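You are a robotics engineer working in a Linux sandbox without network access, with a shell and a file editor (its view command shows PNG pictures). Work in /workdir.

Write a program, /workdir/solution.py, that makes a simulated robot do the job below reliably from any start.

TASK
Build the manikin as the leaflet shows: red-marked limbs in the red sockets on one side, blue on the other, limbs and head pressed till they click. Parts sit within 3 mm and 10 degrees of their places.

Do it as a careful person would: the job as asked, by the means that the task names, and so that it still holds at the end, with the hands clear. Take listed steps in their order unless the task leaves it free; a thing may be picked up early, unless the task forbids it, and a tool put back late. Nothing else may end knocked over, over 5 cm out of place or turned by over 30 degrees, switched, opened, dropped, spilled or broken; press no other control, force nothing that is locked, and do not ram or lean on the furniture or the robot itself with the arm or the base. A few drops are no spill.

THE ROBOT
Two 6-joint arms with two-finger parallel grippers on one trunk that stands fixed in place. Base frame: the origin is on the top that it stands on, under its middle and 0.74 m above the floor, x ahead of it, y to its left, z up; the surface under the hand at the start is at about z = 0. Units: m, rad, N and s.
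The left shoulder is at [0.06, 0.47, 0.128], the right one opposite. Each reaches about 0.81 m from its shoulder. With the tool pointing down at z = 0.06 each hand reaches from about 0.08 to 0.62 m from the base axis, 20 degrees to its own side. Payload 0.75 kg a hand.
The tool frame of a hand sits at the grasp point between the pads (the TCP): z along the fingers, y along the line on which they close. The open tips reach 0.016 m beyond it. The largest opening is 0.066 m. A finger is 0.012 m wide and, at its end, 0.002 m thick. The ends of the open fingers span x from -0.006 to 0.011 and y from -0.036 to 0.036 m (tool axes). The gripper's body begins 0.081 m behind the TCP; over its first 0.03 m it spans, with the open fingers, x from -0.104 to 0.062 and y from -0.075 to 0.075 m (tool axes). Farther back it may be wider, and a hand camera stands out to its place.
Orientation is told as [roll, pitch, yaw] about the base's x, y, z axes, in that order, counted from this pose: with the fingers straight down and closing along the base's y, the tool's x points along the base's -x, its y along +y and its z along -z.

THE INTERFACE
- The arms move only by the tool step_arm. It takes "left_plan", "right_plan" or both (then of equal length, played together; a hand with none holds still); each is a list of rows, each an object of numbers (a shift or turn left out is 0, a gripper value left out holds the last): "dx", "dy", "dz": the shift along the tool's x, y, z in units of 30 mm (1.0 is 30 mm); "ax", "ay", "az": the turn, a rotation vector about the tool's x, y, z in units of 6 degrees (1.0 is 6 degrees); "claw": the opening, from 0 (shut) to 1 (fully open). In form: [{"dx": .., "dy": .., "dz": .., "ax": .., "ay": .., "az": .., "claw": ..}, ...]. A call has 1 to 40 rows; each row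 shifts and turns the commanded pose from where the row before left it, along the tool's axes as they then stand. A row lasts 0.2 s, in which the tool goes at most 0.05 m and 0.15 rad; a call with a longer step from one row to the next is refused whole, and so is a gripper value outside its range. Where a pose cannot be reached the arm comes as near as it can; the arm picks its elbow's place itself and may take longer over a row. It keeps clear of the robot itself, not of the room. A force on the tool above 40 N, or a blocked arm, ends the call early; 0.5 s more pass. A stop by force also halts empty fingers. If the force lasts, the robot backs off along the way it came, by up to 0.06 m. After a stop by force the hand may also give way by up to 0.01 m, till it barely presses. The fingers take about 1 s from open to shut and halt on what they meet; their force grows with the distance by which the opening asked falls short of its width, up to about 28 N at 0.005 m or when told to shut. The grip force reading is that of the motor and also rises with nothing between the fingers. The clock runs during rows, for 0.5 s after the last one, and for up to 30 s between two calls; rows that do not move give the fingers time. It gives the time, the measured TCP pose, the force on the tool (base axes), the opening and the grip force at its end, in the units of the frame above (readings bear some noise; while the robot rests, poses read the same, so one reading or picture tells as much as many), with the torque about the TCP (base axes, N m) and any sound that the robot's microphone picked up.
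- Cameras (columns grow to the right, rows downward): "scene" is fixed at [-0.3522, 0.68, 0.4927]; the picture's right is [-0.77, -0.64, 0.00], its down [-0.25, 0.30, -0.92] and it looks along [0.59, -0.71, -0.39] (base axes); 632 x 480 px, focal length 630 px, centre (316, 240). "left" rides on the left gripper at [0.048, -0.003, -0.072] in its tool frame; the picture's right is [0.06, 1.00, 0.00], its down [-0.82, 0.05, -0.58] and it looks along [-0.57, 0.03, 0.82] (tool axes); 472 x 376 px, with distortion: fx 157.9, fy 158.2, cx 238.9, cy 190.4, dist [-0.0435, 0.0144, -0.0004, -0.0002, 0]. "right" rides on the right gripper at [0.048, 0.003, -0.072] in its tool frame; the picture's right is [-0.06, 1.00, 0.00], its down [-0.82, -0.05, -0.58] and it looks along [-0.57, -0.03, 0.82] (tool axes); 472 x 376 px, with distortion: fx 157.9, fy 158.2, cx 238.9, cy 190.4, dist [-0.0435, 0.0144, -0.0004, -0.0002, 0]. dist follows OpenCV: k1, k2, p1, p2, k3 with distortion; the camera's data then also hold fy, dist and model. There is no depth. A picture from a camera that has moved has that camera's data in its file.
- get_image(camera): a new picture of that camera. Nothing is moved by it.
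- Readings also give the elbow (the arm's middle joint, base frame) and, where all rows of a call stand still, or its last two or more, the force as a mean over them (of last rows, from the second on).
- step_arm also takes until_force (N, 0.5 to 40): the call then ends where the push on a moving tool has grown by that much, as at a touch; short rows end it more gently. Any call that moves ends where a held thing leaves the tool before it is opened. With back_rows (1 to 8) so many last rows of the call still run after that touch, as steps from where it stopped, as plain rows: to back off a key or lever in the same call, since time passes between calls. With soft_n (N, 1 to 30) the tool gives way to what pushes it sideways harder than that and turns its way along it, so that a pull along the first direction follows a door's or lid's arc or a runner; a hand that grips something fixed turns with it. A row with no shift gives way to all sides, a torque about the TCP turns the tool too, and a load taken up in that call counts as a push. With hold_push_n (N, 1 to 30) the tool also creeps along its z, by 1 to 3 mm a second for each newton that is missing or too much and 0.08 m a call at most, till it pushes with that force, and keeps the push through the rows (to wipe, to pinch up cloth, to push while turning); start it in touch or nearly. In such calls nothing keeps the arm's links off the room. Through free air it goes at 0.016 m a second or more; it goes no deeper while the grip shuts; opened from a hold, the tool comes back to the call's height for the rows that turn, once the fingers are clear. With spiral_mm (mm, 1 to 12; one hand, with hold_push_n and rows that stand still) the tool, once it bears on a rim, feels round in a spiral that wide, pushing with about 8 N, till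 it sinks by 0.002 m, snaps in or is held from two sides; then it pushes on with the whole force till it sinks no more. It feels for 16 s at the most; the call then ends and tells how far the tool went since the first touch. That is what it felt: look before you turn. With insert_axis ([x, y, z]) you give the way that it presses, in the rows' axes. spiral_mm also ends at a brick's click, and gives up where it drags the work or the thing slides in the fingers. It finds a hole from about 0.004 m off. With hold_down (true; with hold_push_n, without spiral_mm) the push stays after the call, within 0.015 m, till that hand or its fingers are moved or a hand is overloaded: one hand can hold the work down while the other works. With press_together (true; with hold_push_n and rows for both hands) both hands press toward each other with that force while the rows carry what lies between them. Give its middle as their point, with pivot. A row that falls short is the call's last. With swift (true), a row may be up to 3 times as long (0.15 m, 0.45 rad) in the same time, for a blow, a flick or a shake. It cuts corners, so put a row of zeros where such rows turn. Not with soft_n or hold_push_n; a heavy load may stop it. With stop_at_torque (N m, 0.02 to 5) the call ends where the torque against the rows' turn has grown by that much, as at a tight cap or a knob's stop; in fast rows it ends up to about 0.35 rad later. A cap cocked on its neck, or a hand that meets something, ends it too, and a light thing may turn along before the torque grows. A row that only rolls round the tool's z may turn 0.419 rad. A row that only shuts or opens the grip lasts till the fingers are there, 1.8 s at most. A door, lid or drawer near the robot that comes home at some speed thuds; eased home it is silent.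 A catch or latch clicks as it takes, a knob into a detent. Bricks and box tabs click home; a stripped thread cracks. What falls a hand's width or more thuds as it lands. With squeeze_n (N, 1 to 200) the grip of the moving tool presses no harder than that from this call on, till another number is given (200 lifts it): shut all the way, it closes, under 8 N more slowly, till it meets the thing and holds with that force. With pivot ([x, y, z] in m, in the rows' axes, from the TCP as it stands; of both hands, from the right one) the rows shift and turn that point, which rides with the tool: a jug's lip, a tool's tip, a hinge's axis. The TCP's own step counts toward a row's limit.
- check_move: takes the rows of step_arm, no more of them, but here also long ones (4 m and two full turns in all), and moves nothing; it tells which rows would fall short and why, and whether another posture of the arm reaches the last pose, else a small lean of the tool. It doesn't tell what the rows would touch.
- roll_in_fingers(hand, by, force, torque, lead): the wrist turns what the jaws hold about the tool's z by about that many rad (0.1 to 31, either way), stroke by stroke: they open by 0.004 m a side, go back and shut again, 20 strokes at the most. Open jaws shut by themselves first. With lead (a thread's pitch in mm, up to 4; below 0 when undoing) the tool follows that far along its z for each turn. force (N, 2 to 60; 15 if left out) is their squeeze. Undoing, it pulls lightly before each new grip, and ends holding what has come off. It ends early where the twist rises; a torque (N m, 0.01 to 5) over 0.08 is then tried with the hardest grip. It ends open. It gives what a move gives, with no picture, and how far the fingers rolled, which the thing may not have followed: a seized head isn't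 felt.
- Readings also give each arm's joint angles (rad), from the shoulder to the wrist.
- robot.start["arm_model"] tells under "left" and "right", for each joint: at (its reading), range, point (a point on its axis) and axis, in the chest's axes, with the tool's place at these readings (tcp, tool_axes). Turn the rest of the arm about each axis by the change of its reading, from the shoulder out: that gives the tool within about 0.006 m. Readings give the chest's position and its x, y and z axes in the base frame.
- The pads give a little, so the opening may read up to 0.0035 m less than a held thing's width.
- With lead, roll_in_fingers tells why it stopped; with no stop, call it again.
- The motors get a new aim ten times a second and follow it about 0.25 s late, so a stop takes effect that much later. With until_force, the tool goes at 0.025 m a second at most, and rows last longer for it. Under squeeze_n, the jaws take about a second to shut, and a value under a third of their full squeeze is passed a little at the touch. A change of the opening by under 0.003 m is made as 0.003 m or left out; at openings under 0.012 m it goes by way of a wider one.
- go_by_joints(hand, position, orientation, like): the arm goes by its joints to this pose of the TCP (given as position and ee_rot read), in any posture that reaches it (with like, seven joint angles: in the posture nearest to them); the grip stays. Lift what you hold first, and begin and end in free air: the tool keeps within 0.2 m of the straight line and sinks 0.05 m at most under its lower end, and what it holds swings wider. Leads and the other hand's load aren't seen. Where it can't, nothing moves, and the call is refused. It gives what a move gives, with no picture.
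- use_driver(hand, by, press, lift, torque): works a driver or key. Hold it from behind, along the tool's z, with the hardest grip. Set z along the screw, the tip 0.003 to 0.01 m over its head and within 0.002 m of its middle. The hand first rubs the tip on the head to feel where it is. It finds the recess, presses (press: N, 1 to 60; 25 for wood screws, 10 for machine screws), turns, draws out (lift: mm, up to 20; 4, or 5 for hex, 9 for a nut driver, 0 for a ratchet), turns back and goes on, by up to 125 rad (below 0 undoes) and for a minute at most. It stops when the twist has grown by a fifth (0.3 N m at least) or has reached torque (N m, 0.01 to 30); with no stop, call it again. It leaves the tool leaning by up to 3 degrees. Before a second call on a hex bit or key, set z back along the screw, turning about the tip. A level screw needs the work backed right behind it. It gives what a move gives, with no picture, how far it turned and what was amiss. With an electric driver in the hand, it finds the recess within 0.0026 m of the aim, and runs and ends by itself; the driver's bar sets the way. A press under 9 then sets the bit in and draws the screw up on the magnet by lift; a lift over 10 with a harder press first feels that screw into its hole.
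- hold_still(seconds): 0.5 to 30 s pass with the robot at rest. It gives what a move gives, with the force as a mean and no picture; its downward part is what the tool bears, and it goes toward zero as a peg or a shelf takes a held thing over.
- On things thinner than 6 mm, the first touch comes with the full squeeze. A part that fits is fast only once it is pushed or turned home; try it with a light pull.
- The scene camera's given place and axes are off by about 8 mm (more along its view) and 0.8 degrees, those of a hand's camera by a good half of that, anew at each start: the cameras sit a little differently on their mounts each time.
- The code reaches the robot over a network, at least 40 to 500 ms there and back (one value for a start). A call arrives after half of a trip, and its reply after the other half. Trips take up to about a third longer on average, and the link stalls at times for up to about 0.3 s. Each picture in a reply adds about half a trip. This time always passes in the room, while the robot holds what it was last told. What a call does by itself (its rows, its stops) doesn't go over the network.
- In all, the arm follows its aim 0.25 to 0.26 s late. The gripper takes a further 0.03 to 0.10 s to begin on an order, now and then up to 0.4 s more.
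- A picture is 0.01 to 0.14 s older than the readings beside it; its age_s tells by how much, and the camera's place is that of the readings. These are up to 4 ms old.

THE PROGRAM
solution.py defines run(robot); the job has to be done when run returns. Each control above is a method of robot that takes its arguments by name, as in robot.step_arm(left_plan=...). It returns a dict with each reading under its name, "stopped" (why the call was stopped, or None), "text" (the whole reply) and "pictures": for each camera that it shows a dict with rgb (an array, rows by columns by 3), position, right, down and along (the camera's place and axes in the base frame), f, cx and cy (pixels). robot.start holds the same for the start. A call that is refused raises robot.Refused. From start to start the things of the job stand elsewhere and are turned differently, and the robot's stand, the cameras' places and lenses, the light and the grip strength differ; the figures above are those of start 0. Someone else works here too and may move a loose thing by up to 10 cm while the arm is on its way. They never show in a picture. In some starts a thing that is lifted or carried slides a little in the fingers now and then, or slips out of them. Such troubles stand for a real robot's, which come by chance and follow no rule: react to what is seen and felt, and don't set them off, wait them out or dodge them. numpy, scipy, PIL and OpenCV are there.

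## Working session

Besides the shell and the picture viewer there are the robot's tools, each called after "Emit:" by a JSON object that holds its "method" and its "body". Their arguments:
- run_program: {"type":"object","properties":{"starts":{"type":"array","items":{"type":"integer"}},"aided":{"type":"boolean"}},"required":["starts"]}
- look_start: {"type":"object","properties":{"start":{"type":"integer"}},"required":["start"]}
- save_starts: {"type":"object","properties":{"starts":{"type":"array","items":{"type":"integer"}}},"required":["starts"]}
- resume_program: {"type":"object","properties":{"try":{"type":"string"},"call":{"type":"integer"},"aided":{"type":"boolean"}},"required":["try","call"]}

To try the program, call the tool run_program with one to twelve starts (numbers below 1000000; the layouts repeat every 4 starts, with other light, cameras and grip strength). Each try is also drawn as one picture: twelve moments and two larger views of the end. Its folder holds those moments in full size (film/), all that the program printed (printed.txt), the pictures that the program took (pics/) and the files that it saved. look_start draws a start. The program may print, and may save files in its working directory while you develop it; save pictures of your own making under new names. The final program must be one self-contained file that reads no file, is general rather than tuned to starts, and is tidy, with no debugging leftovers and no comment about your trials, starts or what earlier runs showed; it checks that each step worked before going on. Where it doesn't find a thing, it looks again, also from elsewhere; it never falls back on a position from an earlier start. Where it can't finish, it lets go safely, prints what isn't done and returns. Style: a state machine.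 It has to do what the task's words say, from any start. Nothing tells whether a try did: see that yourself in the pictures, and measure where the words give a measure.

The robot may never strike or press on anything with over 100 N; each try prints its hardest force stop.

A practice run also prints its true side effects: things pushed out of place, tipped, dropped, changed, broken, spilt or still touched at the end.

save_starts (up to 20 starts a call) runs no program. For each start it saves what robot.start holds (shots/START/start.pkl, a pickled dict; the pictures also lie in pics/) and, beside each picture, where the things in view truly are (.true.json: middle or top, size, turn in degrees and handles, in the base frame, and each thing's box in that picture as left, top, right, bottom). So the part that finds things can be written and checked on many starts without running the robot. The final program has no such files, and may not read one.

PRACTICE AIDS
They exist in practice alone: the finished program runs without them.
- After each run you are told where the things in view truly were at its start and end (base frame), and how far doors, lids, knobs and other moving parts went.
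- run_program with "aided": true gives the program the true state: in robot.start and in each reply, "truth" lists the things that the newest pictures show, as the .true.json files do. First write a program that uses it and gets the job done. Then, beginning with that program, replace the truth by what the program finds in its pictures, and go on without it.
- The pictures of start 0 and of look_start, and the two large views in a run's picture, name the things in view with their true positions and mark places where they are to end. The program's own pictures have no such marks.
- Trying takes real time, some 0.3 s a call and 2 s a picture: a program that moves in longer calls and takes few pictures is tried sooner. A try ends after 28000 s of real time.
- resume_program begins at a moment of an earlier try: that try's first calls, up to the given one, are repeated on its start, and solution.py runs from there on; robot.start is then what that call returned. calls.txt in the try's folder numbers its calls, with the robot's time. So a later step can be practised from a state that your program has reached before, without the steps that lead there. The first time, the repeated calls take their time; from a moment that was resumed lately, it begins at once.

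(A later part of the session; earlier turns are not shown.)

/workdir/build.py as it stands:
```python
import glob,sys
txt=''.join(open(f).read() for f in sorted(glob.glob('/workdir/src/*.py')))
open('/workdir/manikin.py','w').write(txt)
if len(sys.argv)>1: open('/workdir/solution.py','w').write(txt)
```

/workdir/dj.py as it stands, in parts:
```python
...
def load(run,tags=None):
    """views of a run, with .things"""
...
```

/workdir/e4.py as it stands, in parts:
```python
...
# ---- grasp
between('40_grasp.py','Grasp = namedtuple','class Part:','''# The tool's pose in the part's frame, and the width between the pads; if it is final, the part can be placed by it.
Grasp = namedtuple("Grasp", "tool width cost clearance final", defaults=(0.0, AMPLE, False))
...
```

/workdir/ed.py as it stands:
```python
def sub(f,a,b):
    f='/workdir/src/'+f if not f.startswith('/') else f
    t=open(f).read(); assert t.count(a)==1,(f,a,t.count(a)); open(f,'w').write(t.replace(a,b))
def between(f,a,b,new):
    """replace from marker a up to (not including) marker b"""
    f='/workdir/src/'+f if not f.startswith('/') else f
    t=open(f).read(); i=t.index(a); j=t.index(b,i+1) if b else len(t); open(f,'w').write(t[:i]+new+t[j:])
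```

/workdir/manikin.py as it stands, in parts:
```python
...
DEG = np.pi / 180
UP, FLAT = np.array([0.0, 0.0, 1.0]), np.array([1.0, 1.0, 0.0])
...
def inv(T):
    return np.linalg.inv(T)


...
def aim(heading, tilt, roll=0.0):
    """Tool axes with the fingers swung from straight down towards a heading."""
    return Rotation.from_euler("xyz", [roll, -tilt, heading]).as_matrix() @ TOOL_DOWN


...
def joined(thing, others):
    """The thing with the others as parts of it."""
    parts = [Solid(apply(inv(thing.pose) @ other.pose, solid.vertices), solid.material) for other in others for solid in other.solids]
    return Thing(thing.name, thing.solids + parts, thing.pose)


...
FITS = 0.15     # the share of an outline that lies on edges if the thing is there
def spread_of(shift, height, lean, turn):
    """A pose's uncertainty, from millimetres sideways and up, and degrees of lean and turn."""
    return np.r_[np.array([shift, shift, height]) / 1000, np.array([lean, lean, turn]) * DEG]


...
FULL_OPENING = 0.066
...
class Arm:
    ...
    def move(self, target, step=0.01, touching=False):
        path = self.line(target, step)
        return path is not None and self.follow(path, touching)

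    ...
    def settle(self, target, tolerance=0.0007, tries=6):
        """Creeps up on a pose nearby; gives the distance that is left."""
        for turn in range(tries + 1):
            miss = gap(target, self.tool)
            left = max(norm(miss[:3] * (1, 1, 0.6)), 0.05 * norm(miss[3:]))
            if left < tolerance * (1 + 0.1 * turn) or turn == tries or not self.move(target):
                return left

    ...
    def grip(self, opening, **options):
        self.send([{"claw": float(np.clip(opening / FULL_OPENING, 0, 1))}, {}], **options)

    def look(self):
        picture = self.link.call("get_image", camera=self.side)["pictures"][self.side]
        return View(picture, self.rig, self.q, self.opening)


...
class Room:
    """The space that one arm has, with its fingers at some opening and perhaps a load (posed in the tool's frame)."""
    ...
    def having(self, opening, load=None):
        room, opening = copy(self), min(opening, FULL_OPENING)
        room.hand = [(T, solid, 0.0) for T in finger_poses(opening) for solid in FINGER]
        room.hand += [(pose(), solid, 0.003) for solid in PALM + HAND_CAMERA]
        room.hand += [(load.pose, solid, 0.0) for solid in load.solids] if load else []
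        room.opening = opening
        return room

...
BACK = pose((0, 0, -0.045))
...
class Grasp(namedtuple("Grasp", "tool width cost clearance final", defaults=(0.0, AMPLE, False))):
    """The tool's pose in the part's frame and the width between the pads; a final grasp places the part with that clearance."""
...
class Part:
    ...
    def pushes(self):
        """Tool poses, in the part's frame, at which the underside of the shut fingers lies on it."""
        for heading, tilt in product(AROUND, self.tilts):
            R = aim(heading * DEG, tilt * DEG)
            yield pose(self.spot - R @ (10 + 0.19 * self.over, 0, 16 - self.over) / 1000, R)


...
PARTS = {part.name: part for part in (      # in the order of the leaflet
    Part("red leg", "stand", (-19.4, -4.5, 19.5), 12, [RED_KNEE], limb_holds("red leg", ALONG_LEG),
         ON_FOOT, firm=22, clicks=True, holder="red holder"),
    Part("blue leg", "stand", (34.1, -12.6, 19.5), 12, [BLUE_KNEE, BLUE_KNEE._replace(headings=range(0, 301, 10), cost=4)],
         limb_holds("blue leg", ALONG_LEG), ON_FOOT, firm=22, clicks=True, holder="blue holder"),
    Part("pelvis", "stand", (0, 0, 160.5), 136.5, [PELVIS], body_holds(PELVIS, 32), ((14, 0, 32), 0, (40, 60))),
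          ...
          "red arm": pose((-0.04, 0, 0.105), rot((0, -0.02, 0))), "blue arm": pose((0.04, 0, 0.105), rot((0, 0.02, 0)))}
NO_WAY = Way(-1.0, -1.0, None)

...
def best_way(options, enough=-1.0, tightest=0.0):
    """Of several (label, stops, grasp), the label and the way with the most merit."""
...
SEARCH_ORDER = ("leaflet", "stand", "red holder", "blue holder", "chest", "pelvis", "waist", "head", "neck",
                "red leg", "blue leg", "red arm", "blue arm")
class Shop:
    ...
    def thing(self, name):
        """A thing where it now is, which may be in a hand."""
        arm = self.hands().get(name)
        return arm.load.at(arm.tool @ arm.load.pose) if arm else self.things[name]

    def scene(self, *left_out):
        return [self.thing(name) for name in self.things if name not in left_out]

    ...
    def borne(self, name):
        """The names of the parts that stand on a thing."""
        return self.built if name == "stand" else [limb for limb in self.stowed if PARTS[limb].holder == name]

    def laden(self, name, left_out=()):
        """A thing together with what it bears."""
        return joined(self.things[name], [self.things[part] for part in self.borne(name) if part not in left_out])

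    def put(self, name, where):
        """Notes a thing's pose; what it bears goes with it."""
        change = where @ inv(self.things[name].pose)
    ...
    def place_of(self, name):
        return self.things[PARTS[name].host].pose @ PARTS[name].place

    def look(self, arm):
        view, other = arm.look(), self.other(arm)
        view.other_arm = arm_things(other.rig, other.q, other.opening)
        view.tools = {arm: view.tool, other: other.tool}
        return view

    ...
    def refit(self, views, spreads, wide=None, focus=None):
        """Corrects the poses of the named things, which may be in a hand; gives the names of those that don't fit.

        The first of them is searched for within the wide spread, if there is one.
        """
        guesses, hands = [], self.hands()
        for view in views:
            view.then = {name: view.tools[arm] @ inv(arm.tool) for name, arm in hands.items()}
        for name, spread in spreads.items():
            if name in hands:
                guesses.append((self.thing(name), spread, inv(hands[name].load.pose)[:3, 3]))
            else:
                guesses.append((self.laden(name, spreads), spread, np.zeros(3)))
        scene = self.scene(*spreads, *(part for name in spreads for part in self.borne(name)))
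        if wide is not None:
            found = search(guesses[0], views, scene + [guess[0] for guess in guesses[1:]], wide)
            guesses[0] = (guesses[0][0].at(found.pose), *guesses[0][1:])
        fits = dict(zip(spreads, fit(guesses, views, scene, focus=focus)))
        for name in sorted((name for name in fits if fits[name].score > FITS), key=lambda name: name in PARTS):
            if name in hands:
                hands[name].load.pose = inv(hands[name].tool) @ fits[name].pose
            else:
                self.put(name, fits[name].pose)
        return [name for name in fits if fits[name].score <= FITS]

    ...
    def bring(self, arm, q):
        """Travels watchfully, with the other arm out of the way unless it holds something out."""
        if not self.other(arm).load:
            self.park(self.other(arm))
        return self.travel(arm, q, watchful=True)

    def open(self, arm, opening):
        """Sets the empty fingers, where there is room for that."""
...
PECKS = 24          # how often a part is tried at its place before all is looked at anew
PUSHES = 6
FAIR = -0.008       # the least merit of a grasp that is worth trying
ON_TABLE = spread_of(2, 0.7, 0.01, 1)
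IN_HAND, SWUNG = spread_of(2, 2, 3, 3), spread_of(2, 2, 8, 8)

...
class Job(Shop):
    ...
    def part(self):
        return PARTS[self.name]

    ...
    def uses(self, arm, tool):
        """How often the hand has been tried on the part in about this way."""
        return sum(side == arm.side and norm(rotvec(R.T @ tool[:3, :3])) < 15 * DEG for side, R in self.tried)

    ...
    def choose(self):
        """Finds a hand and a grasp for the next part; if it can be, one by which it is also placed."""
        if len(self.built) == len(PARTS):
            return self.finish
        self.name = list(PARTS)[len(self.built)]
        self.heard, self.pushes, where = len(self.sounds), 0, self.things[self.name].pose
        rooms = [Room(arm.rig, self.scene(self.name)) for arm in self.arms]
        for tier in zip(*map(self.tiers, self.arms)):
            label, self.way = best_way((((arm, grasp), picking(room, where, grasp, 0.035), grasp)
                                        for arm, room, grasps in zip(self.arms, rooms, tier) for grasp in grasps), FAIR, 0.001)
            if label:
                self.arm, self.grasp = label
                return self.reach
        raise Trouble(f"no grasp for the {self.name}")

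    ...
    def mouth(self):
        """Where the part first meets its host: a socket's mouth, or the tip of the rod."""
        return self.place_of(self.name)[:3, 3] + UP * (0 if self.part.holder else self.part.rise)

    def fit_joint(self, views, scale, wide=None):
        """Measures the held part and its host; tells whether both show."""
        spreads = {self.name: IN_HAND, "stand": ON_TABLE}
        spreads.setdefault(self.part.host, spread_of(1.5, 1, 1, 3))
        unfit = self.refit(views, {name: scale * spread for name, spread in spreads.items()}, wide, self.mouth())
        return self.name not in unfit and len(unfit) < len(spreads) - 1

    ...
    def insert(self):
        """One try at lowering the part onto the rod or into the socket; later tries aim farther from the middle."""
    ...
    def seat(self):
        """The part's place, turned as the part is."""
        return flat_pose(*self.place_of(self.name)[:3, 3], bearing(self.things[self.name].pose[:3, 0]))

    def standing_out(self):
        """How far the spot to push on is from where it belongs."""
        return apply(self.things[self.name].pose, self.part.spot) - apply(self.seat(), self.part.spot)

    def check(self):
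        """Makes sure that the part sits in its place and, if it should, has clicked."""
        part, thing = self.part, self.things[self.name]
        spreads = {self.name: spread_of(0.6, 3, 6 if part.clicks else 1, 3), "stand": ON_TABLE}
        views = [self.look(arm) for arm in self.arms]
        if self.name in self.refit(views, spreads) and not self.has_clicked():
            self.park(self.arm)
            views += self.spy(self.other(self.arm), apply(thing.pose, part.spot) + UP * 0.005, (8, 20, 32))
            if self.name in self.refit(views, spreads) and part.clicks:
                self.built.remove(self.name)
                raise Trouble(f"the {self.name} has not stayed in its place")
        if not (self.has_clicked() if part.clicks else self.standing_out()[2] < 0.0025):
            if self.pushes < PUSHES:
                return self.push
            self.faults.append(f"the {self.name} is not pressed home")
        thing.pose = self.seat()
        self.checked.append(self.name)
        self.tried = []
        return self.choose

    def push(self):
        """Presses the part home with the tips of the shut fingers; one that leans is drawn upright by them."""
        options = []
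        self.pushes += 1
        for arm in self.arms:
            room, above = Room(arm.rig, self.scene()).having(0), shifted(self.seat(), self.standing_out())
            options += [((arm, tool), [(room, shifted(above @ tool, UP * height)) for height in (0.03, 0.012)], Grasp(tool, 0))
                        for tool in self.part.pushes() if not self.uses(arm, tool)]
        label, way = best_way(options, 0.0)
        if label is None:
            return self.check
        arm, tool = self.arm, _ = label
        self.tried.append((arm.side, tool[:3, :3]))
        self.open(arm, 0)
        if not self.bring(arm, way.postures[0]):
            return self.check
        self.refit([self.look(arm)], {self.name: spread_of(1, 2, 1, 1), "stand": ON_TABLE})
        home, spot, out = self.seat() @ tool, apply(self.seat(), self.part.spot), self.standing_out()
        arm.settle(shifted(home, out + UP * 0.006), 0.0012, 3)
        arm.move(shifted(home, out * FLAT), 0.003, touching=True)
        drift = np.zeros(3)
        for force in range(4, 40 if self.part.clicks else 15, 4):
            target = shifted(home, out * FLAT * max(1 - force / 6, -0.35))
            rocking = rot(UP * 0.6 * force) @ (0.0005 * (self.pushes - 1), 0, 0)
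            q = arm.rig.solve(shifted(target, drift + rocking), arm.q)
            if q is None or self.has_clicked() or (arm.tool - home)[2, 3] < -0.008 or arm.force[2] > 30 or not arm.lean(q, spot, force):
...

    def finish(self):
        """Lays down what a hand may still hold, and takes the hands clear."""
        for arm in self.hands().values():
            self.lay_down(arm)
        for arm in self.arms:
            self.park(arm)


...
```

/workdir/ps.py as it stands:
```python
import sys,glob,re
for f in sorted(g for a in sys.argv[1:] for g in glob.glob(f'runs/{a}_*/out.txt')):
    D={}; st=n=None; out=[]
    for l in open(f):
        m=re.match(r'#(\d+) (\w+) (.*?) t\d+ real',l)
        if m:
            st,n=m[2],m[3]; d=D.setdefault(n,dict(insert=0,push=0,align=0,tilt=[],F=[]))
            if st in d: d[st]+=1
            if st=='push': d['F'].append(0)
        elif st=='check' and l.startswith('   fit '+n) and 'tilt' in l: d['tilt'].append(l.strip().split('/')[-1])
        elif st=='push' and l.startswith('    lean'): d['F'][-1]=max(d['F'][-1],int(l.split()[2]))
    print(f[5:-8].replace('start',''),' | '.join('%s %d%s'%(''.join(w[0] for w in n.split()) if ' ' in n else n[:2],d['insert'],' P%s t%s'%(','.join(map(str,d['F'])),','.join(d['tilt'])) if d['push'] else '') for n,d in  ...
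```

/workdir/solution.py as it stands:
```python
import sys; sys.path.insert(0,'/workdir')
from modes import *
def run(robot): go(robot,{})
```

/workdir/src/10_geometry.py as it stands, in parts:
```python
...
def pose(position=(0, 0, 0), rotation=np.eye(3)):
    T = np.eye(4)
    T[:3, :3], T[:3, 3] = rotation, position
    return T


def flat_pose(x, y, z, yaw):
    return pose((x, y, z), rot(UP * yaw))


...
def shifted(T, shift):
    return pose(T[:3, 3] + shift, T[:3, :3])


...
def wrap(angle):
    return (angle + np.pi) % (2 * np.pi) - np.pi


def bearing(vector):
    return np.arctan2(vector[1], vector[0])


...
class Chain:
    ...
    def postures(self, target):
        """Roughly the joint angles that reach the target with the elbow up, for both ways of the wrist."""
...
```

```bash
cd /workdir; cp -r src src_028; grep -hE "MOVED|TROUBLE|CRASH|DROP|fallen|END" /dev/null runs/028_*/out.txt -H | cut -c1-220 | sed 's/runs.028_//; s/.out.txt//'; python ps.py 028
```

```text
start28:END ['red leg', 'blue leg', 'pelvis', 'waist', 'chest', 'neck', 'head', 'blue arm', 'red arm'] []
start29:END ['red leg', 'blue leg', 'pelvis', 'waist', 'chest', 'neck', 'head', 'blue arm', 'red arm'] []
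start30:END ['red leg', 'blue leg', 'pelvis', 'waist', 'chest', 'neck', 'head', 'blue arm', 'red arm'] []
start31:TROUBLE #336 carry chest the chest has slipped out of the fingers
start31:   fallen chest True 24 [128.1 229.1  0.1] vs truth [-2. -0.2 0.2] yaw -0 tilt 0.6/0
start31:   fallen chest True 28 [128.1 228.3  1.1] vs truth [-1.8 -0.6 1.1] yaw -0 tilt 0.4/0
start31:END ['red leg', 'blue leg', 'pelvis', 'waist', 'chest', 'neck', 'head', 'blue arm', 'red arm'] []
start32:END ['red leg', 'blue leg', 'pelvis', 'waist', 'chest', 'neck', 'head', 'blue arm', 'red arm'] []
start33:!!MOVED #369 waist [0.071, 0.064, 0.009] -104.0 0 -> [0.017, 0.095, 0.009] -109.0 0
start33:!!MOVED #370 waist [0.017, 0.095, 0.009] -109.0 0 -> [0.011, 0.099, 0.009] -109.0 0
start33:TROUBLE #372 reach waist the waist does not stand as it seemed to
start33:END ['red leg', 'blue leg', 'pelvis', 'waist', 'chest', 'neck', 'head', 'blue arm', 'red arm'] []
start34:END ['red leg', 'blue leg', 'pelvis', 'waist', 'chest', 'neck', 'head', 'blue arm', 'red arm'] []
start35:END ['red leg', 'blue leg', 'pelvis', 'waist', 'chest', 'neck', 'head', 'blue arm', 'red arm'] []
028_28 rl 1 | bl 1 | pe 1 | wa 1 | ch 1 | ne 1 | he 1 P12 t3,1 | ba 1 | ra 1
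028_29 rl 1 | bl 1 | pe 1 | wa 1 | ch 1 | ne 1 | he 2 P8 t3,1 | ba 1 P8 t0,0 | ra 1
028_30 rl 6 | bl 1 | pe 1 | wa 1 | ch 1 | ne 1 | he 1 P8 t1,1 | ba 3 P8 t6,1 | ra 2
028_31 rl 1 | bl 1 | pe 2 | wa 1 | ch 1 | ne 1 | he 7 P12 t6,3 | ba 2 | ra 1
028_32 rl 1 | bl 6 | pe 1 | wa 1 | ch 1 | ne 1 | he 4 P16 t10,0 | ba 4 P16 t0,1 | ra 4
028_33 rl 6 | bl 1 | pe 1 | wa 1 | ch 2 | ne 1 | he 1 P12 t4,3 | ba 1 | ra 4
028_34 rl 1 | bl 1 | pe 1 | wa 1 | ch 1 | ne 1 | he 1 P8 t6,1 | ba 1 P12 t0,1 | ra 1 P12 t2,0
028_35 rl 1 | bl 1 | pe 1 | wa 1 | ch 1 | ne 1 | he 1 P12 t3,0 | ba 7 | ra 1
```

View /workdir/runs/028_start31/film.png

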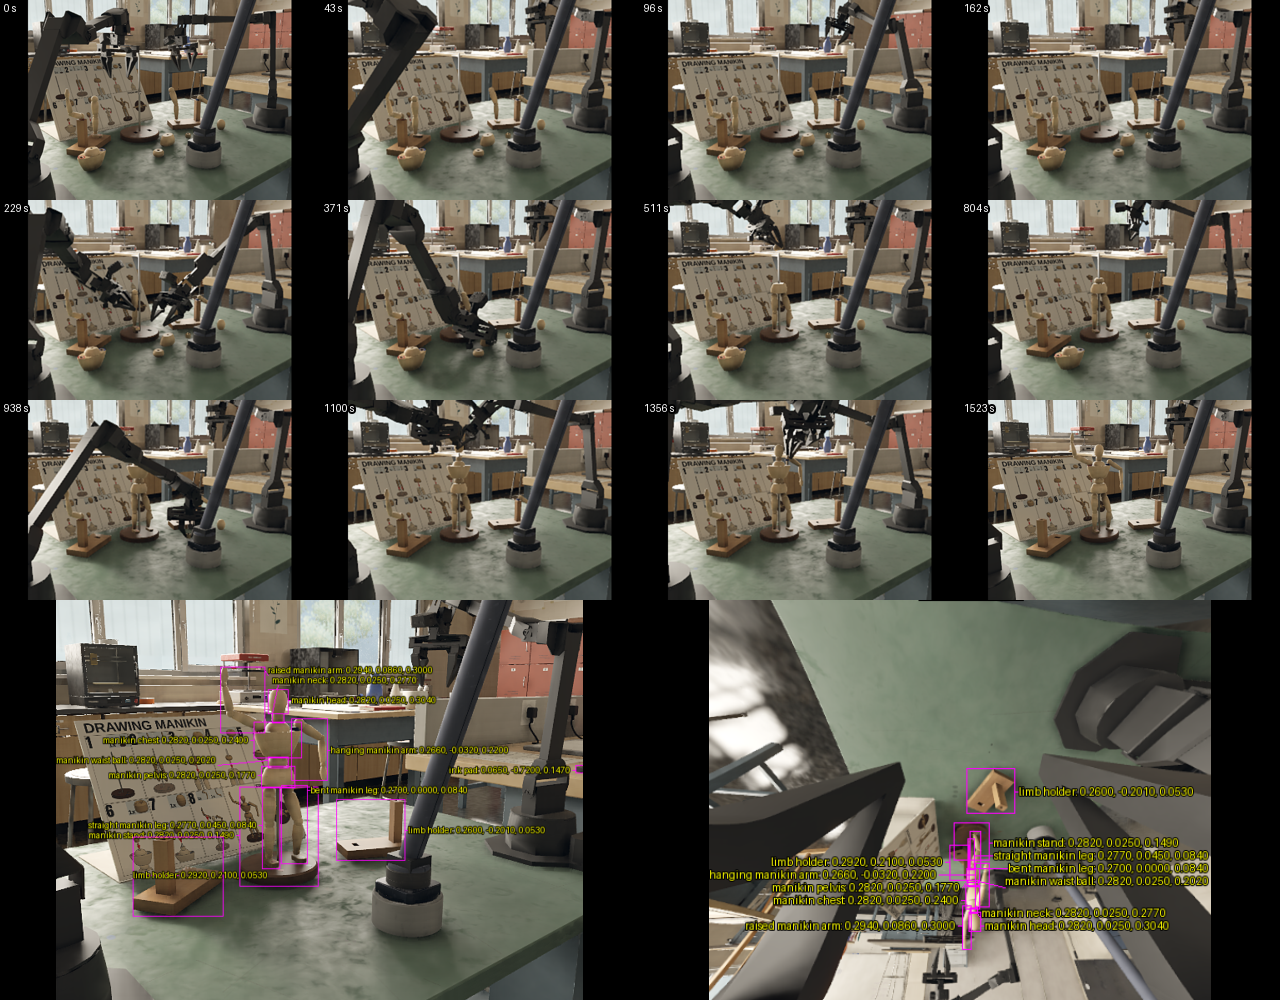

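```bash
cd /workdir && export OMP_NUM_THREADS=1 && cat > cy.py <<'E'
import sys,glob,pickle,os
sys.path.insert(0,'/workdir')
from dj import *
for d in sorted(glob.glob(f'runs/{sys.argv[1]}_*')):
    out=[];last=None
    for f in sorted(glob.glob(d+'/ck/*.pkl'),key=lambda f:int(os.path.basename(f)[:-4])):
        c=pickle.load(open(f,'rb')); t=c['truth']
        if 'chest' in c['misc']['built'] :
            y=round(t['chest']['yaw']-t['stand']['yaw'])
            b=round(wrap(bearing(c['things']['chest'][:3,0])-bearing(c['things']['stand'][:3,0]))/DEG)
            if (y,b)!=last: out.append('%s:%s %d(%d)'%(c['misc']['name'][:6],c['state'][:4],y,b))
            last=y,b
    print(d[5:],' '.join(out))
E
python cy.py 028; python - <<'E'
import json,glob
t=json.load(open(glob.glob('/workdir/shots/0/**/*scene.true.json',recursive=True)[0]))
for x in (t if isinstance(t,list) else t.get('things',t)): print(x['name'],x.get('size'))
E
```

```text
028_start28 chest:chec -1(0) neck:rele 0(0) blue a:pres -1(0) red ar:pres -3(0) red ar:rele -2(0)
028_start29 chest:chec 4(0) neck:reac 4(4) neck:pres 3(4) head:pres 4(4) blue a:inse 4(5) blue a:pres 5(5) blue a:rele 7(6) red ar:inse 7(7) red ar:rele 6(7) red ar:chec 3(7)
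028_start30 chest:chec -1(0) neck:reac -1(-1) blue a:inse -1(0) blue a:pres 0(0) blue a:with 0(1) blue a:with -3(1) blue a:pres 1(0) blue a:rele 0(0) red ar:with 1(0) red ar:inse 0(0) red ar:rele 1(0)
028_start31 chest:chec -7(0) neck:reac -7(-7) blue a:inse -7(-6) blue a:with -5(-6) blue a:pres -6(-4) red ar:inse -6(-5) red ar:pres -7(-6) red ar:chec -8(-6)
028_start32 chest:chec 0(0) blue a:inse 0(1) blue a:with 0(0) blue a:with 2(0) blue a:pres 2(2) blue a:with 3(3) blue a:offe 3(4) blue a:pres 4(4) blue a:rele 6(6) blue a:chec 2(6) red ar:inse 2(4) red ar:with 1(4) red ar:with 1(3) red ar:inse 2(3) red ar:with 2(4) red ar:pres 1(3)
028_start33 chest:chec 0(0) neck:reac 0(-1) head:rele -1(-1) red ar:inse -1(-2) red ar:with 1(-2) red ar:inse 2(-2) red ar:with 0(0) red ar:with -1(0) red ar:inse -1(-1) red ar:pres 0(-1) red ar:chec 1(-1)
028_start34 chest:chec -1(0) blue a:inse -1(1) blue a:pres 0(1) blue a:rele 1(2) blue a:chec -2(2) red ar:rele -1(2) red ar:chec -5(2)
028_start35 chest:chec 0(0) neck:reac 0(1) blue a:pres -2(1) blue a:with 0(0) blue a:pres -2(0) blue a:with 0(1) blue a:alig 0(0) blue a:inse 0(1) blue a:with -1(1) blue a:with -1(0) blue a:inse -2(0) blue a:with -1(0) blue a:pres -2(1) red ar:inse -2(-1) red ar:pres 0(0) red ar:rele 1(0)
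manikin stand [0.14, 0.14, 0.297]
manikin pelvis [0.064, 0.04, 0.032]
manikin waist ball [0.034, 0.034, 0.018]
manikin chest [0.086, 0.043, 0.058]
manikin neck [0.02, 0.02, 0.015]
straight manikin leg [0.025, 0.035, 0.153]
bent manikin leg [0.035, 0.043, 0.153]
raised manikin arm [0.074, 0.02, 0.119]
hanging manikin arm [0.067, 0.032, 0.109]
manikin head [0.032, 0.032, 0.04]
leaflet [0.42, 0.193, 0.265]
limb holder [0.15, 0.07, 0.105]
limb holder [0.15, 0.07, 0.105]
```

```bash
cd /workdir && awk '/^#[0-9]+ choose head/{p=1} /^#[0-9]+ reach red arm/{p=0} p' runs/028_start32/out.txt | grep -vE "^    settle|fit stand|fit chest" | cut -c1-150 | head -120
```

```text
#767 choose head t1204 real2069 w0.0 
#767 reach blue arm t1204 real2070 w0.0 right final h175 t30 m3.8 q[0.7 -0.4 2.3 0.4 0.9 -0.9]
    move #775 r [-0.4 0.2 1.3 0.1 0. -0. ] F [-0.8 0.5 4.6] w36.8 
   fit blue arm 776 0.33/95 [2.1 -2.5 2.3 0.3 0.2 -2.6] vs truth [-1.2 -2.  2.3] yaw -3 tilt 1.4/2
    move #777 r [-0.3 0.2 -1.7 -0.2 0.5 0.1] F [0.3 -0.4 4.2] w36.8 
   fit blue arm 776,778 0.32/218 [0.5 0.3 0.1 0.1 -0. -0.3] vs truth [-0.9 -1.5 2.4] yaw -4 tilt 1.5/2
#782 take blue arm t1221 real2087 w36.8 
      #783 t1223 r {'squeeze_n': 4} F [-0.6, 0.8, 1.1] w 0.0192
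    move #784 r [-0.2 0.3 -1.2 -0.1 0.2 -0.1] F [0.9 0.2 -6.2] w19.2 
      #785 t1228 r {'squeeze_n': 200} F [2.1, 2.8, -1.9] w 0.0184
    move #786 r [-0.2 0.4 0.1 0.  0.1 0.1] F [0.7 0.1 -5.3] w18.4 
   rising blue arm 0.13
   rising blue holder -0.19
   fit blue arm 787 0.29/124 [2.3 0.4 -0.4 -2.  4.2 1.3] vs truth [-1.3 -0.1 1.8] yaw -3 tilt 4.5/3
   fit blue holder 787 0.47/54 [0.3 -0.3 0. -0. -0.  1. ] vs truth [-0.5 1.  0.5] yaw -1 tilt 0.0/1
#787 carry blue arm t1230 real2097 w18.4 
#793 align blue arm t1240 real2109 w18.4 
    move #794 r [-1.  1.3 -2.5 -0.2 0.1 0.1] F [0.6 2. 2.6] w18.4 
   fit blue arm 795,798,802 0.31/226 [0.6 1.2 -0.8 4.6 -0.6 1.1] vs truth [0.4 -0.7 0.2] yaw -3 tilt 4.0/5
#802 insert blue arm t1262 real2133 w18.4 off [-2.1 -1.1 16.  0.  3.9 0.8]
   fit blue arm 805,806 0.31/162 [0.1 0. -0.1 -0.1 0.4 -0.4] vs truth [-0.6 -0.2 -0. ] yaw -3 tilt 0.2/2
    move #807 r [0.5 0.9 1.1 0.3 0.2 -0.1] F [4.8 10.5 8.6] w18.4 
    move #808 r [0.4 -0.  4.7 0.7 0. -0.2] F [3.6 9.7 10. ] w18.4 
    move #809 r [0.3 -0.4 8.5 1.1 -0.1 -0.1] F [3.5 8.1 9.4] w18.4 
#809 withdraw blue arm t1271 real2148 w18.4 
    move #810 r [-1.1 -1.3 3.4 0.4 -0.1 -0.1] F [-2.8 -8.8 -7.3] w18.4 
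#810 insert blue arm t1274 real2151 w18.4 off [1. -0.5 25.  0.2 1.5 -0.2]
   fit blue arm 817,818 0.29/168 [0.2 1.  0.2 1.6 -0. -0.2] vs truth [0. -0.3 0.9] yaw -3 tilt 2.1/5
   fit blue arm 823,824 0.31/163 [0.3 0.1 -0.2 0.4 -0.2 -0.1] vs truth [-0.  0.  0.5] yaw -3 tilt 0.6/3
    move #831 r [-1.7 1.3 1.4 0.3 0.3 0.3] F [2.1 10.9 7.4] w18.4 
    move #832 r [-1.4 0.6 5.2 0.7 -0.  0.2] F [2.3 10.8 9.8] w18.4 
    move #833 r [-0.9 -0.6 9.  1.2 -0.3 0.1] F [2.1 9.6 10.5] w18.4 
#833 withdraw blue arm t1296 real2184 w18.4 
    move #834 r [-0.1 -2.4 6.  0.3 -0.3 0. ] F [-3.2 -10.3 -7.3] w18.4 
#834 insert blue arm t1298 real2188 w18.4 off [2.3 -0.6 27.6 0.6 1.4 0.1]
   fit blue arm 840,841 0.28/162 [-0.1 0.7 0.3 1.4 0.3 -0.1] vs truth [-0.5 -0.5 1.1] yaw -4 tilt 1.4/5
   fit blue arm 846,847 0.30/162 [0.2 0.  0.  0.8 -0.5 0.1] vs truth [-0.1 0.4 0.7] yaw -4 tilt 1.3/4
    move #850 r [1.1 0.8 0.7 0.1 -0.1 0.2] F [2.1 9.7 11.5] w18.4 
    move #851 r [1.3 0.5 4.6 0.4 -0.2 0.2] F [1.6 9.9 10.8] w18.4 
    move #852 r [1.8 -0.7 7.7 0.7 -0.3 0.2] F [2.8 8.8 10.7] w18.4 
#852 press blue arm t1316 real2214 w18.4 off [0.5 1.9 12.3 0.4 0.7 0.2]
    lean #853 4 [1.1 -2.3 5.7 0.6 -0.1 -0.2] F [0.  2.9 12.9] w18.4
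    lean #854 4 [1.5 -2.5 7.7 0.8 -0.2 -0.2] F [-0.4 1.5 13.7] w18.4
    lean #855 0 [0.3 -0.7 0.7 -0.2 0.1 0. ] F [-1.4 -2.8 -3. ] w18.4
   fit blue arm 856,857 0.30/151 [0.2 1.7 2.8 14.4 -1.2 0.3] vs truth [1.6 -0.5 -0.7] yaw -5 tilt 15.9/18
#857 withdraw blue arm t1320 real2227 w18.4 
    move #858 r [1.2 -0.8 -0.6 -0.2 0.1 -0. ] F [-3.6 -12.  -6.6] w18.4 
#858 align blue arm t1323 real2229 w18.4 
    move #858 r [2.9 -9.1 -4.2 15.6 -1.5 -1.5] F [-3.6 -12.  -6.6] w18.4 FAILED
   fit blue arm 859,862,866 0.29/261 [-2.4 0.2 0.4 0.7 0.9 4.8] vs truth [-0.  0.5 0.6] yaw -1 tilt 16.5/18
#866 offer blue arm t1338 real2247 w18.4 
#871 reach blue arm t1356 real2268 w65.6 left spare [31.1  5.6 -15.1] h-19 t136 m10.0 q[1.6 -0.2 2.5 -0. -1.2 -1.3]
    move #880 l [0.4 0.8 -1.3 0.1 0.1 0. ] F [0.6 3. 3.5] w26.4 
   fit blue arm 881 0.33/117 [0.8 1.1 -0.1 1.6 1.2 0.5] vs truth [0.9 1.5 1.5] yaw 2 tilt 102.6/99
    move #882 l [-1.6 0.4 0.1 -0.4 -0.3 -0.3] F [1.9 8.6 -1.4] w26.4 
   fit blue arm 881,883 0.31/298 [0. -2.2 1.1 -0.8 -1. -1.1] vs truth [0.8 0.2 2. ] yaw 1 tilt 101.4/99
#885 take_over blue arm t1378 real2292 w26.4 
      #886 t1379 l {'squeeze_n': 200} F [-2.0, 8.1, -0.4] w 0.016
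    move #888 r [0.5 0.3 3.2 0.9 -0.1 -0. ] F [1.6 8.7 0.4] w24.4 
   fit blue arm 889,890 0.26/252 [-0.2 -0.2 -0.3 -1.1 0.1 0.7] vs truth [0.5 0.5 0.5] yaw 1 tilt 100.4/99
#890 carry blue arm t1383 real2299 w15.6 
#890 offer blue arm t1383 real2299 w15.6 
#894 reach blue arm t1401 real2320 w24.4 right final h175 t50 m2.7 q[1. -0.6 2.7 -0.8 -0.8 -2.5]
    move #902 r [-1. -0.4 -1.  0.  0.  0.2] F [-2.4 -1.7 -2.1] w37.2 
   fit blue arm 903 0.31/85 [-0.2 -3.3 0.8 -1.8 0.5 -0.1] vs truth [0.1 -2.4 0.7] yaw 1 tilt 142.5/143
    move #904 r [2.3 0.7 1.2 0.3 0.2 -0.5] F [-1.2 -7.2 -1.6] w37.2 
   fit blue arm 903,905 0.32/209 [-0.6 -0.  1.3 4.3 0.4 2.3] vs truth [-0.3 -5.  1.3] yaw 6 tilt 146.7/143
#906 take_over blue arm t1418 real2342 w37.2 
      #907 t1420 r {'squeeze_n': 200} F [-2.3, 1.4, 2.8] w 0.0184
    move #909 l [0.6 -2.9 -1.7 -0.1 0.1 0.1] F [0.1 -11.1  1.7] w20.8 
   fit blue arm 910,911 0.25/231 [1.8 2.5 -0.8 -1.7 -0.7 -2.5] vs truth [1.5 -1.7 1.2] yaw 2 tilt 144.9/142
#911 carry blue arm t1424 real2349 w18.4 
#919 align blue arm t1446 real2371 w18.4 
    move #920 r [-0.7 0.5 -0.8 0.  0.3 -0.2] F [0. 0.9 4.5] w18.4 
   fit blue arm 921,925,928 0.29/238 [1.2 0.6 -0.7 2.2 0.2 0.8] vs truth [-0.2 0.3 0.1] yaw -1 tilt 1.9/3
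#928 insert blue arm t1464 real2392 w18.4 off [-0.8 0.3 18. -0.9 1.6 0.3]
   fit blue arm 932,933 0.28/168 [0.2 -0.1 -0.1 0.1 0.1 -0.4] vs truth [-0.7 0.2 0.5] yaw -2 tilt 0.6/2
    move #934 r [-0.1 -0.1 0.7 -0.1 0.1 0.4] F [-0.7 2.3 3.9] w18.4 
    move #935 r [0.5 -0.3 1.2 -0.1 0.1 0.2] F [0.7 2.2 4.5] w18.4 
    move #936 r [0.7 -0.  1. -0.1 0.1 0.2] F [-0.1 2.8 3.2] w18.4 
    move #937 r [1.1 0.4 2.7 0.1 0.3 0.1] F [0.9 2.7 5.9] w18.4 
    move #938 r [1.4 0.6 2.1 0.3 0.4 -0.1] F [1.4 4.6 7.5] w18.4 
#938 press blue arm t1477 real2415 w18.4 off [-0.6 1.3 2.1 -0.3 0.3 -0.1]
    lean #939 4 [0.2 -0.3 1.5 0.2 0.1 0.1] F [-0.8 1.7 8.3] w18.4
    lean #940 7 [0.4 -0.4 1.3 0.1 0.1 0.1] F [-2.2 -1.4 9.2] w18.4
    lean #941 10 [0.6 -0.4 1.1 -0. -0.4 0.3] F [-1.1 0.1 15.3] w18.4
    lean #942 0 [1.  0.1 2.8 0.3 -0.1 0.3] F [0.6 1.9 1. ] w18.4
   fit blue arm 943,944 0.31/161 [0.3 -0.3 0.6 -0.4 2.4 -0.8] vs truth [-0.4 -0.1 -0.5] yaw -3 tilt 1.6/1
#944 release blue arm t1482 real2432 w18.4 off [0.2 1.8 4.5 -2.1 0.6 -2.2]
    move #946 r [2.1 0.8 -3.7 -0.3 0.3 0.2] F [2.4 10.5 3.4] w24.4 
#946 check blue arm t1487 real2438 w24.4 
   fit blue arm 947,948 0.33/132 [0.8 -0.3 2.9 -0.  2.4 -0.3] vs truth [-0.6 0.1 1. ] yaw -1 tilt 1.8/0
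#948 push blue arm t1487 real2440 w24.4 
   fit blue arm 954 0.28/59 [0.1 0.5 -1.3 0.2 -0. -0.1] vs truth [-0.6 0.8 -0.4] yaw -1 tilt 1.8/0
    move #956 l [0.8 0.1 1. -0.1 0.  0.1] F [-1.4 -4.3 4.9] w0.0 
    lean #957 4 [1.8 0.8 0.6 -0. -0.3 0.3] F [0.3 2.3 10. ] w0.0
    lean #958 8 [3.4 1.8 0.1 -0. -0.4 0.2] F [1.7 1.6 13.3] w0.0
    lean #959 12 [3.1 2. -0.4 0. -0.3 0.4] F [1.5 6.8 15.5] w0.0
      #960 t1511 l  F [1.2, 9.7, 19.7] w 0.0 heard: snap
    lean #960 16 [2.2 2.3 -1.3 0. -0.2 0.6] F [1.2 9.7 19.7] w0.0
    lean #961 0 [-0.2 0.3 0.5 -0.3 -0.1 0.1] F [-1.8 -3.5 -0.2] w0.0
    move #962 l [-0.5 -1.6 -5.6 0.5 0.1 0.1] F [-0.6 1.8 -5.6] w0.0 
#962 check blue arm t1515 real2477 w0.0 
   fit blue arm 963,964 0.29/83 [-0.5 0.2 -0.9 0.3 -0.9 -4.8] vs truth [1.3 0.7 0.5] yaw -2 tilt 1.0/1
#964 choose blue arm t1515 real2479 w0.0 
```

```bash
cd /workdir && export OMP_NUM_THREADS=1 && cat ed.py gp.py ck.py && cat > /tmp/e.py <<'E'
from ed import *
sub('50_shop','''        """The names of the parts that stand on a thing."""
        return self.built if name == "stand" else [limb for limb in self.stowed if PARTS[limb].holder == name]

    def laden(self, name, left_out=()):
        """A thing together with what it bears."""
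        return joined(self.things[name], [self.things[part] for part in self.borne(name) if part not in left_out])
''','''        """The names of the parts that stand on a thing."""
        return ([part for part in self.built if name in ("stand", PARTS[part].host)]
                + [limb for limb in self.stowed if PARTS[limb].holder == name])

    def laden(self, name, apart=()):
        """A thing together with what it bears, but for parts that are taken apart with what these bear."""
        left_out = [part for other in self.borne(name) if other in apart for part in [other, *self.borne(other)]]
        return joined(self.things[name], [self.things[part] for part in self.borne(name) if part not in left_out])
''')
sub('50_shop','''        for name in sorted((name for name in fits if fits[name].score > FITS), key=lambda name: name in PARTS):
''','''        for name in (name for name in SEARCH_ORDER if name in fits and fits[name].score > FITS):
''')
sub('70_job','''        if len(self.built) == len(PARTS):
            return self.finish
''','''        if len(self.built) == len(PARTS):
            return self.square
''')
sub('70_job','''        spreads = {self.name: IN_HAND, "stand": ON_TABLE}
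        spreads.setdefault(self.part.host, spread_of(1.5, 1, 1, 3))
        unfit = self.refit(views, {name: scale * spread for name, spread in spreads.items()}, wide, self.mouth())
''','''        spreads = self.with_hosts(IN_HAND)
        unfit = self.refit(views, {name: scale * spread for name, spread in spreads.items()}, wide, self.mouth())
''')
sub('70_job','''    def fit_joint(self, views''','''    def with_hosts(self, spread):
        """The spreads of the part and of what is to bear it."""
        return {self.name: spread, self.part.host: ON_ROD, "stand": ON_TABLE}

    def fit_joint(self, views''')
sub('70_job','''ON_TABLE = spread_of(2, 0.7, 0.01, 1)
''','''ON_TABLE, ON_ROD = spread_of(2, 0.7, 0.01, 1), spread_of(1.5, 1, 1, 3)
''')
sub('70_job','''        spreads = {self.name: spread_of(0.6, 3, 6 if part.clicks else 1, 3), "stand": ON_TABLE}
''','''        spreads = self.with_hosts(spread_of(0.6, 3, 6 if part.clicks else 1, 3))
''')
between('70_job','''    def push(self):''','''        home, spot, out = self.seat()''','''    def come(self, ways, opening):
        """Brings an empty hand to the start of the best untried way, each a tool's pose with stops; gives that hand and pose."""
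        rooms = {arm: Room(arm.rig, self.scene()).having(opening) for arm in self.arms}
        label, way = best_way((((arm, tool), [(rooms[arm], stop) for stop in stops], Grasp(tool, 0))
                               for arm, (tool, stops) in product(self.arms, ways) if not self.uses(arm, tool)), 0.0)
        if label is None:
            return None, None
        arm, tool = label
        self.tried.append((arm.side, tool[:3, :3]))
        self.open(arm, opening)
        return label if self.bring(arm, way.postures[0]) else self.come(ways, opening)

    def push(self):
        """Presses the part home with the tips of the shut fingers; one that leans is drawn upright by them."""
        self.pushes += 1
        above = [shifted(self.seat(), self.standing_out() + UP * height) for height in (0.03, 0.012)]
        arm, tool = self.come([(tool, [where @ tool for where in above]) for tool in self.part.pushes()], 0)
        if not arm:
            return self.check
        self.arm = arm
        self.refit([self.look(arm)], self.with_hosts(spread_of(1, 2, 1, 1)))
''')
sub('70_job','''    def finish(self):''','''    def askew(self, arm):
        """Measures how far the chest, with the arms on it, is turned against the stand."""
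        self.refit([self.look(arm)], {"chest": ON_ROD, "stand": ON_TABLE}, spread_of(0.7, 0.7, 0.7, 4))
        return bearing((inv(self.place_of("chest")) @ self.things["chest"].pose)[:3, 0])

    def square(self):
        """Turns the chest, which has play on the rod, square to the stand: the fingers close in on the raised forearm."""
        home, beyond = self.place_of("chest") @ PARTS["red arm"].place, 0.0
        arm, tool = self.come([(tool, [home @ tool @ BACK, home @ tool]) for tool in FOREARM], FULL_OPENING)
        if arm:
            for nudge in range(NUDGES):
                askew = self.askew(arm)
                if abs(askew) < 1.2 * DEG:
                    break
                beyond = np.clip(beyond - askew * bool(nudge), -4 * DEG, 4 * DEG)
                arm.settle(self.place_of("chest") @ flat_pose(0, 0, 0, beyond) @ PARTS["red arm"].place @ tool, 0.001, 3)
                arm.grip(FOREARM_WIDTH + 0.002)
                arm.grip(FULL_OPENING)
            arm.move(home @ tool @ BACK)
        return self.finish

    def finish(self):''')
sub('70_job','''PUSHES = 6
''','''PUSHES, NUDGES = 6, 4
''')
sub('40_grasp','''NO_WAY = ''','''FOREARM = [pose((-0.0545, 0, 0.049), aim(0, tilt * DEG)) @ pose((-0.004, 0, -0.008)) for tilt in range(50, 131, 20)]
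FOREARM_WIDTH = 0.0145
NO_WAY = ''')
E
python /tmp/e.py; python build.py; grep -n "FOREARM" src/*.py
```

```text
def sub(f,a,b):
    f='/workdir/src/'+f if not f.startswith('/') else f
    t=open(f).read(); assert t.count(a)==1,(f,a,t.count(a)); open(f,'w').write(t.replace(a,b))
def between(f,a,b,new):
    """replace from marker a up to (not including) marker b"""
    f='/workdir/src/'+f if not f.startswith('/') else f
    t=open(f).read(); i=t.index(a); j=t.index(b,i+1) if b else len(t); open(f,'w').write(t[:i]+new+t[j:])
from ck import *
def ht(G): return round(bearing(-G[:3,0]+G[:3,2])/DEG),round(np.arccos(min(1,-G[2,2]))/DEG)
if __name__=='__main__':
    j=job(sys.argv[1],int(sys.argv[2])); j.name=name=sys.argv[3]; j.tried=[]; where=j.things[name].pose
    print(where[:3,3],bearing(where[:3,0])/DEG,'place',j.place_of(name)[:3,3],bearing(j.place_of(name)[:3,0])/DEG)
    for arm in j.arms:
        t=time.time(); F=j.final_grasps(arm); room=Room(arm.rig,j.scene(name)); print(arm.side,len(F),'%.1fs'%(time.time()-t))
        for g in F:
            w=best_way([(t,picking(room,where@t,g,.035),Grasp(g.tool,g.width)) for t in j.part.turns])[1]
            print('  %s place %.1f-%.1f pick %s'%(ht(g.tool),g.clearance*1e3,g.cost*1e3,'%.1f-%.1f'%(w.clearance*1e3,(w.clearance-w.merit)*1e3) if w.postures is not None else '-'),end=';')
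        print()
from dj import *
def job(run,call):
    ck=pickle.load(open(f'/workdir/runs/{run}/ck/{call}.pkl','rb'))
    class R: start=ck['start']; Refused=Exception
    o=sys.stdout; cwd=os.getcwd(); os.chdir('/tmp'); j=DJob(R,(run,call)); os.chdir(cwd); sys.stdout=o; return jTraceback (most recent call last):
  File "/tmp/e.py", line 2, in <module>
    sub('50_shop','''        """The names of the parts that stand on a thing."""
    ~~~^^^^^^^^^^^^^^^^^^^^^^^^^^^^^^^^^^^^^^^^^^^^^^^^^^^^^^^^^^^^^^^^^^^^^^^^^
            return self.built if name == "stand" else [limb for limb in self.stowed if PARTS[limb].holder == name]
            ^^^^^^^^^^^^^^^^^^^^^^^^^^^^^^^^^^^^^^^^^^^^^^^^^^^^^^^^^^^^^^^^^^^^^^^^^^^^^^^^^^^^^^^^^^^^^^^^^^^^^^
    ...<11 lines>...
            return joined(self.things[name], [self.things[part] for part in self.borne(name) if part not in left_out])
            ^^^^^^^^^^^^^^^^^^^^^^^^^^^^^^^^^^^^^^^^^^^^^^^^^^^^^^^^^^^^^^^^^^^^^^^^^^^^^^^^^^^^^^^^^^^^^^^^^^^^^^^^^^
    ''')
    ^^^^
  File "/workdir/ed.py", line 3, in sub
    t=open(f).read(); assert t.count(a)==1,(f,a,t.count(a)); open(f,'w').write(t.replace(a,b))
      ~~~~^^^
FileNotFoundError: [Errno 2] No such file or directory: '/workdir/src/50_shop'
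```

```bash
cd /workdir && export OMP_NUM_THREADS=1 && sed -i "s|f='/workdir/src/'+f if not f.startswith('/') else f|f='/workdir/src/'+f+('' if f.endswith('.py') else '.py') if not f.startswith('/') else f|" ed.py && sed -i 's/else self.come(ways, opening)/else (None, None)/' /tmp/e.py && PYTHONPATH=. python /tmp/e.py; python build.py; sed -n '/def seat/,$p' src/70_job.py; grep -E "^#" runs/028_start31/out.txt | tail -4
```

```text
    def seat(self):
        """The part's place, turned as the part is."""
        return flat_pose(*self.place_of(self.name)[:3, 3], bearing(self.things[self.name].pose[:3, 0]))

    def standing_out(self):
        """How far the spot to push on is from where it belongs."""
        return apply(self.things[self.name].pose, self.part.spot) - apply(self.seat(), self.part.spot)

    def check(self):
        """Makes sure that the part sits in its place and, if it should, has clicked."""
        part, thing = self.part, self.things[self.name]
        spreads = self.with_hosts(spread_of(0.6, 3, 6 if part.clicks else 1, 3))
        views = [self.look(arm) for arm in self.arms]
        if self.name in self.refit(views, spreads) and not self.has_clicked():
            self.park(self.arm)
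            views += self.spy(self.other(self.arm), apply(thing.pose, part.spot) + UP * 0.005, (8, 20, 32))
            if self.name in self.refit(views, spreads) and part.clicks:
                self.built.remove(self.name)
                raise Trouble(f"the {self.name} has not stayed in its place")
        if not (self.has_clicked() if part.clicks else self.standing_out()[2] < 0.0025):
            if self.pushes < PUSHES:
                return self.push
            self.faults.append(f"the {self.name} is not pressed home")
        thing.pose = self.seat()
        self.checked.append(self.name)
        self.tried = []
        return self.choose

    def come(self, ways, opening):
        """Brings an empty hand to the start of the best untried way, each a tool's pose with stops; gives that hand and pose."""
        rooms = {arm: Room(arm.rig, self.scene()).having(opening) for arm in self.arms}
        label, way = best_way((((arm, tool), [(rooms[arm], stop) for stop in stops], Grasp(tool, 0))
                               for arm, (tool, stops) in product(self.arms, ways) if not self.uses(arm, tool)), 0.0)
        if label is None:
            return None, None
        arm, tool = label
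        self.tried.append((arm.side, tool[:3, :3]))
        self.open(arm, opening)
        return label if self.bring(arm, way.postures[0]) else (None, None)

    def push(self):
        """Presses the part home with the tips of the shut fingers; one that leans is drawn upright by them."""
        self.pushes += 1
        above = [shifted(self.seat(), self.standing_out() + UP * height) for height in (0.03, 0.012)]
        arm, tool = self.come([(tool, [where @ tool for where in above]) for tool in self.part.pushes()], 0)
        if not arm:
            return self.check
        self.arm = arm
        self.refit([self.look(arm)], self.with_hosts(spread_of(1, 2, 1, 1)))
        home, spot, out = self.seat() @ tool, apply(self.seat(), self.part.spot), self.standing_out()
        arm.settle(shifted(home, out + UP * 0.006), 0.0012, 3)
        arm.move(shifted(home, out * FLAT), 0.003, touching=True)
        drift = np.zeros(3)
        for force in range(4, 40 if self.part.clicks else 15, 4):
            target = shifted(home, out * FLAT * max(1 - force / 6, -0.35))
            rocking = rot(UP * 0.6 * force) @ (0.0005 * (self.pushes - 1), 0, 0)
            q = arm.rig.solve(shifted(target, drift + rocking), arm.q)
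            if q is None or self.has_clicked() or (arm.tool - home)[2, 3] < -0.008 or arm.force[2] > 30 or not arm.lean(q, spot, force):
                break
            drift += 0.6 * (target - arm.tool)[:3, 3] * FLAT
        arm.lean(arm.q, spot, 0)
        arm.move(shifted(arm.tool, UP * 0.03))
        return self.check

    def askew(self, arm):
        """Measures how far the chest, with the arms on it, is turned against the stand."""
        self.refit([self.look(arm)], {"chest": ON_ROD, "stand": ON_TABLE}, spread_of(0.7, 0.7, 0.7, 4))
        return bearing((inv(self.place_of("chest")) @ self.things["chest"].pose)[:3, 0])

    def square(self):
        """Turns the chest, which has play on the rod, square to the stand: the fingers close in on the raised forearm."""
        home, beyond = self.place_of("chest") @ PARTS["red arm"].place, 0.0
        arm, tool = self.come([(tool, [home @ tool @ BACK, home @ tool]) for tool in FOREARM], FULL_OPENING)
        if arm:
            for nudge in range(NUDGES):
                askew = self.askew(arm)
                if abs(askew) < 1.2 * DEG:
                    break
                beyond = np.clip(beyond - askew * bool(nudge), -4 * DEG, 4 * DEG)
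                arm.settle(self.place_of("chest") @ flat_pose(0, 0, 0, beyond) @ PARTS["red arm"].place @ tool, 0.001, 3)
                arm.grip(FOREARM_WIDTH + 0.002)
                arm.grip(FULL_OPENING)
            arm.move(home @ tool @ BACK)
        return self.finish

    def finish(self):
        """Lays down what a hand may still hold, and takes the hands clear."""
        for arm in self.hands().values():
            self.lay_down(arm)
        for arm in self.arms:
            self.park(arm)


def run(robot):
    Job(robot).run()
#927 release red arm t1508 real2412 w18.2 off [0.2 0.9 0.1 -0.3 -0.4 -0.4]
#929 check red arm t1512 real2419 w24.3 
#931 choose red arm t1512 real2422 w24.3 
#931 finish red arm t1512 real2422 w24.3 
```

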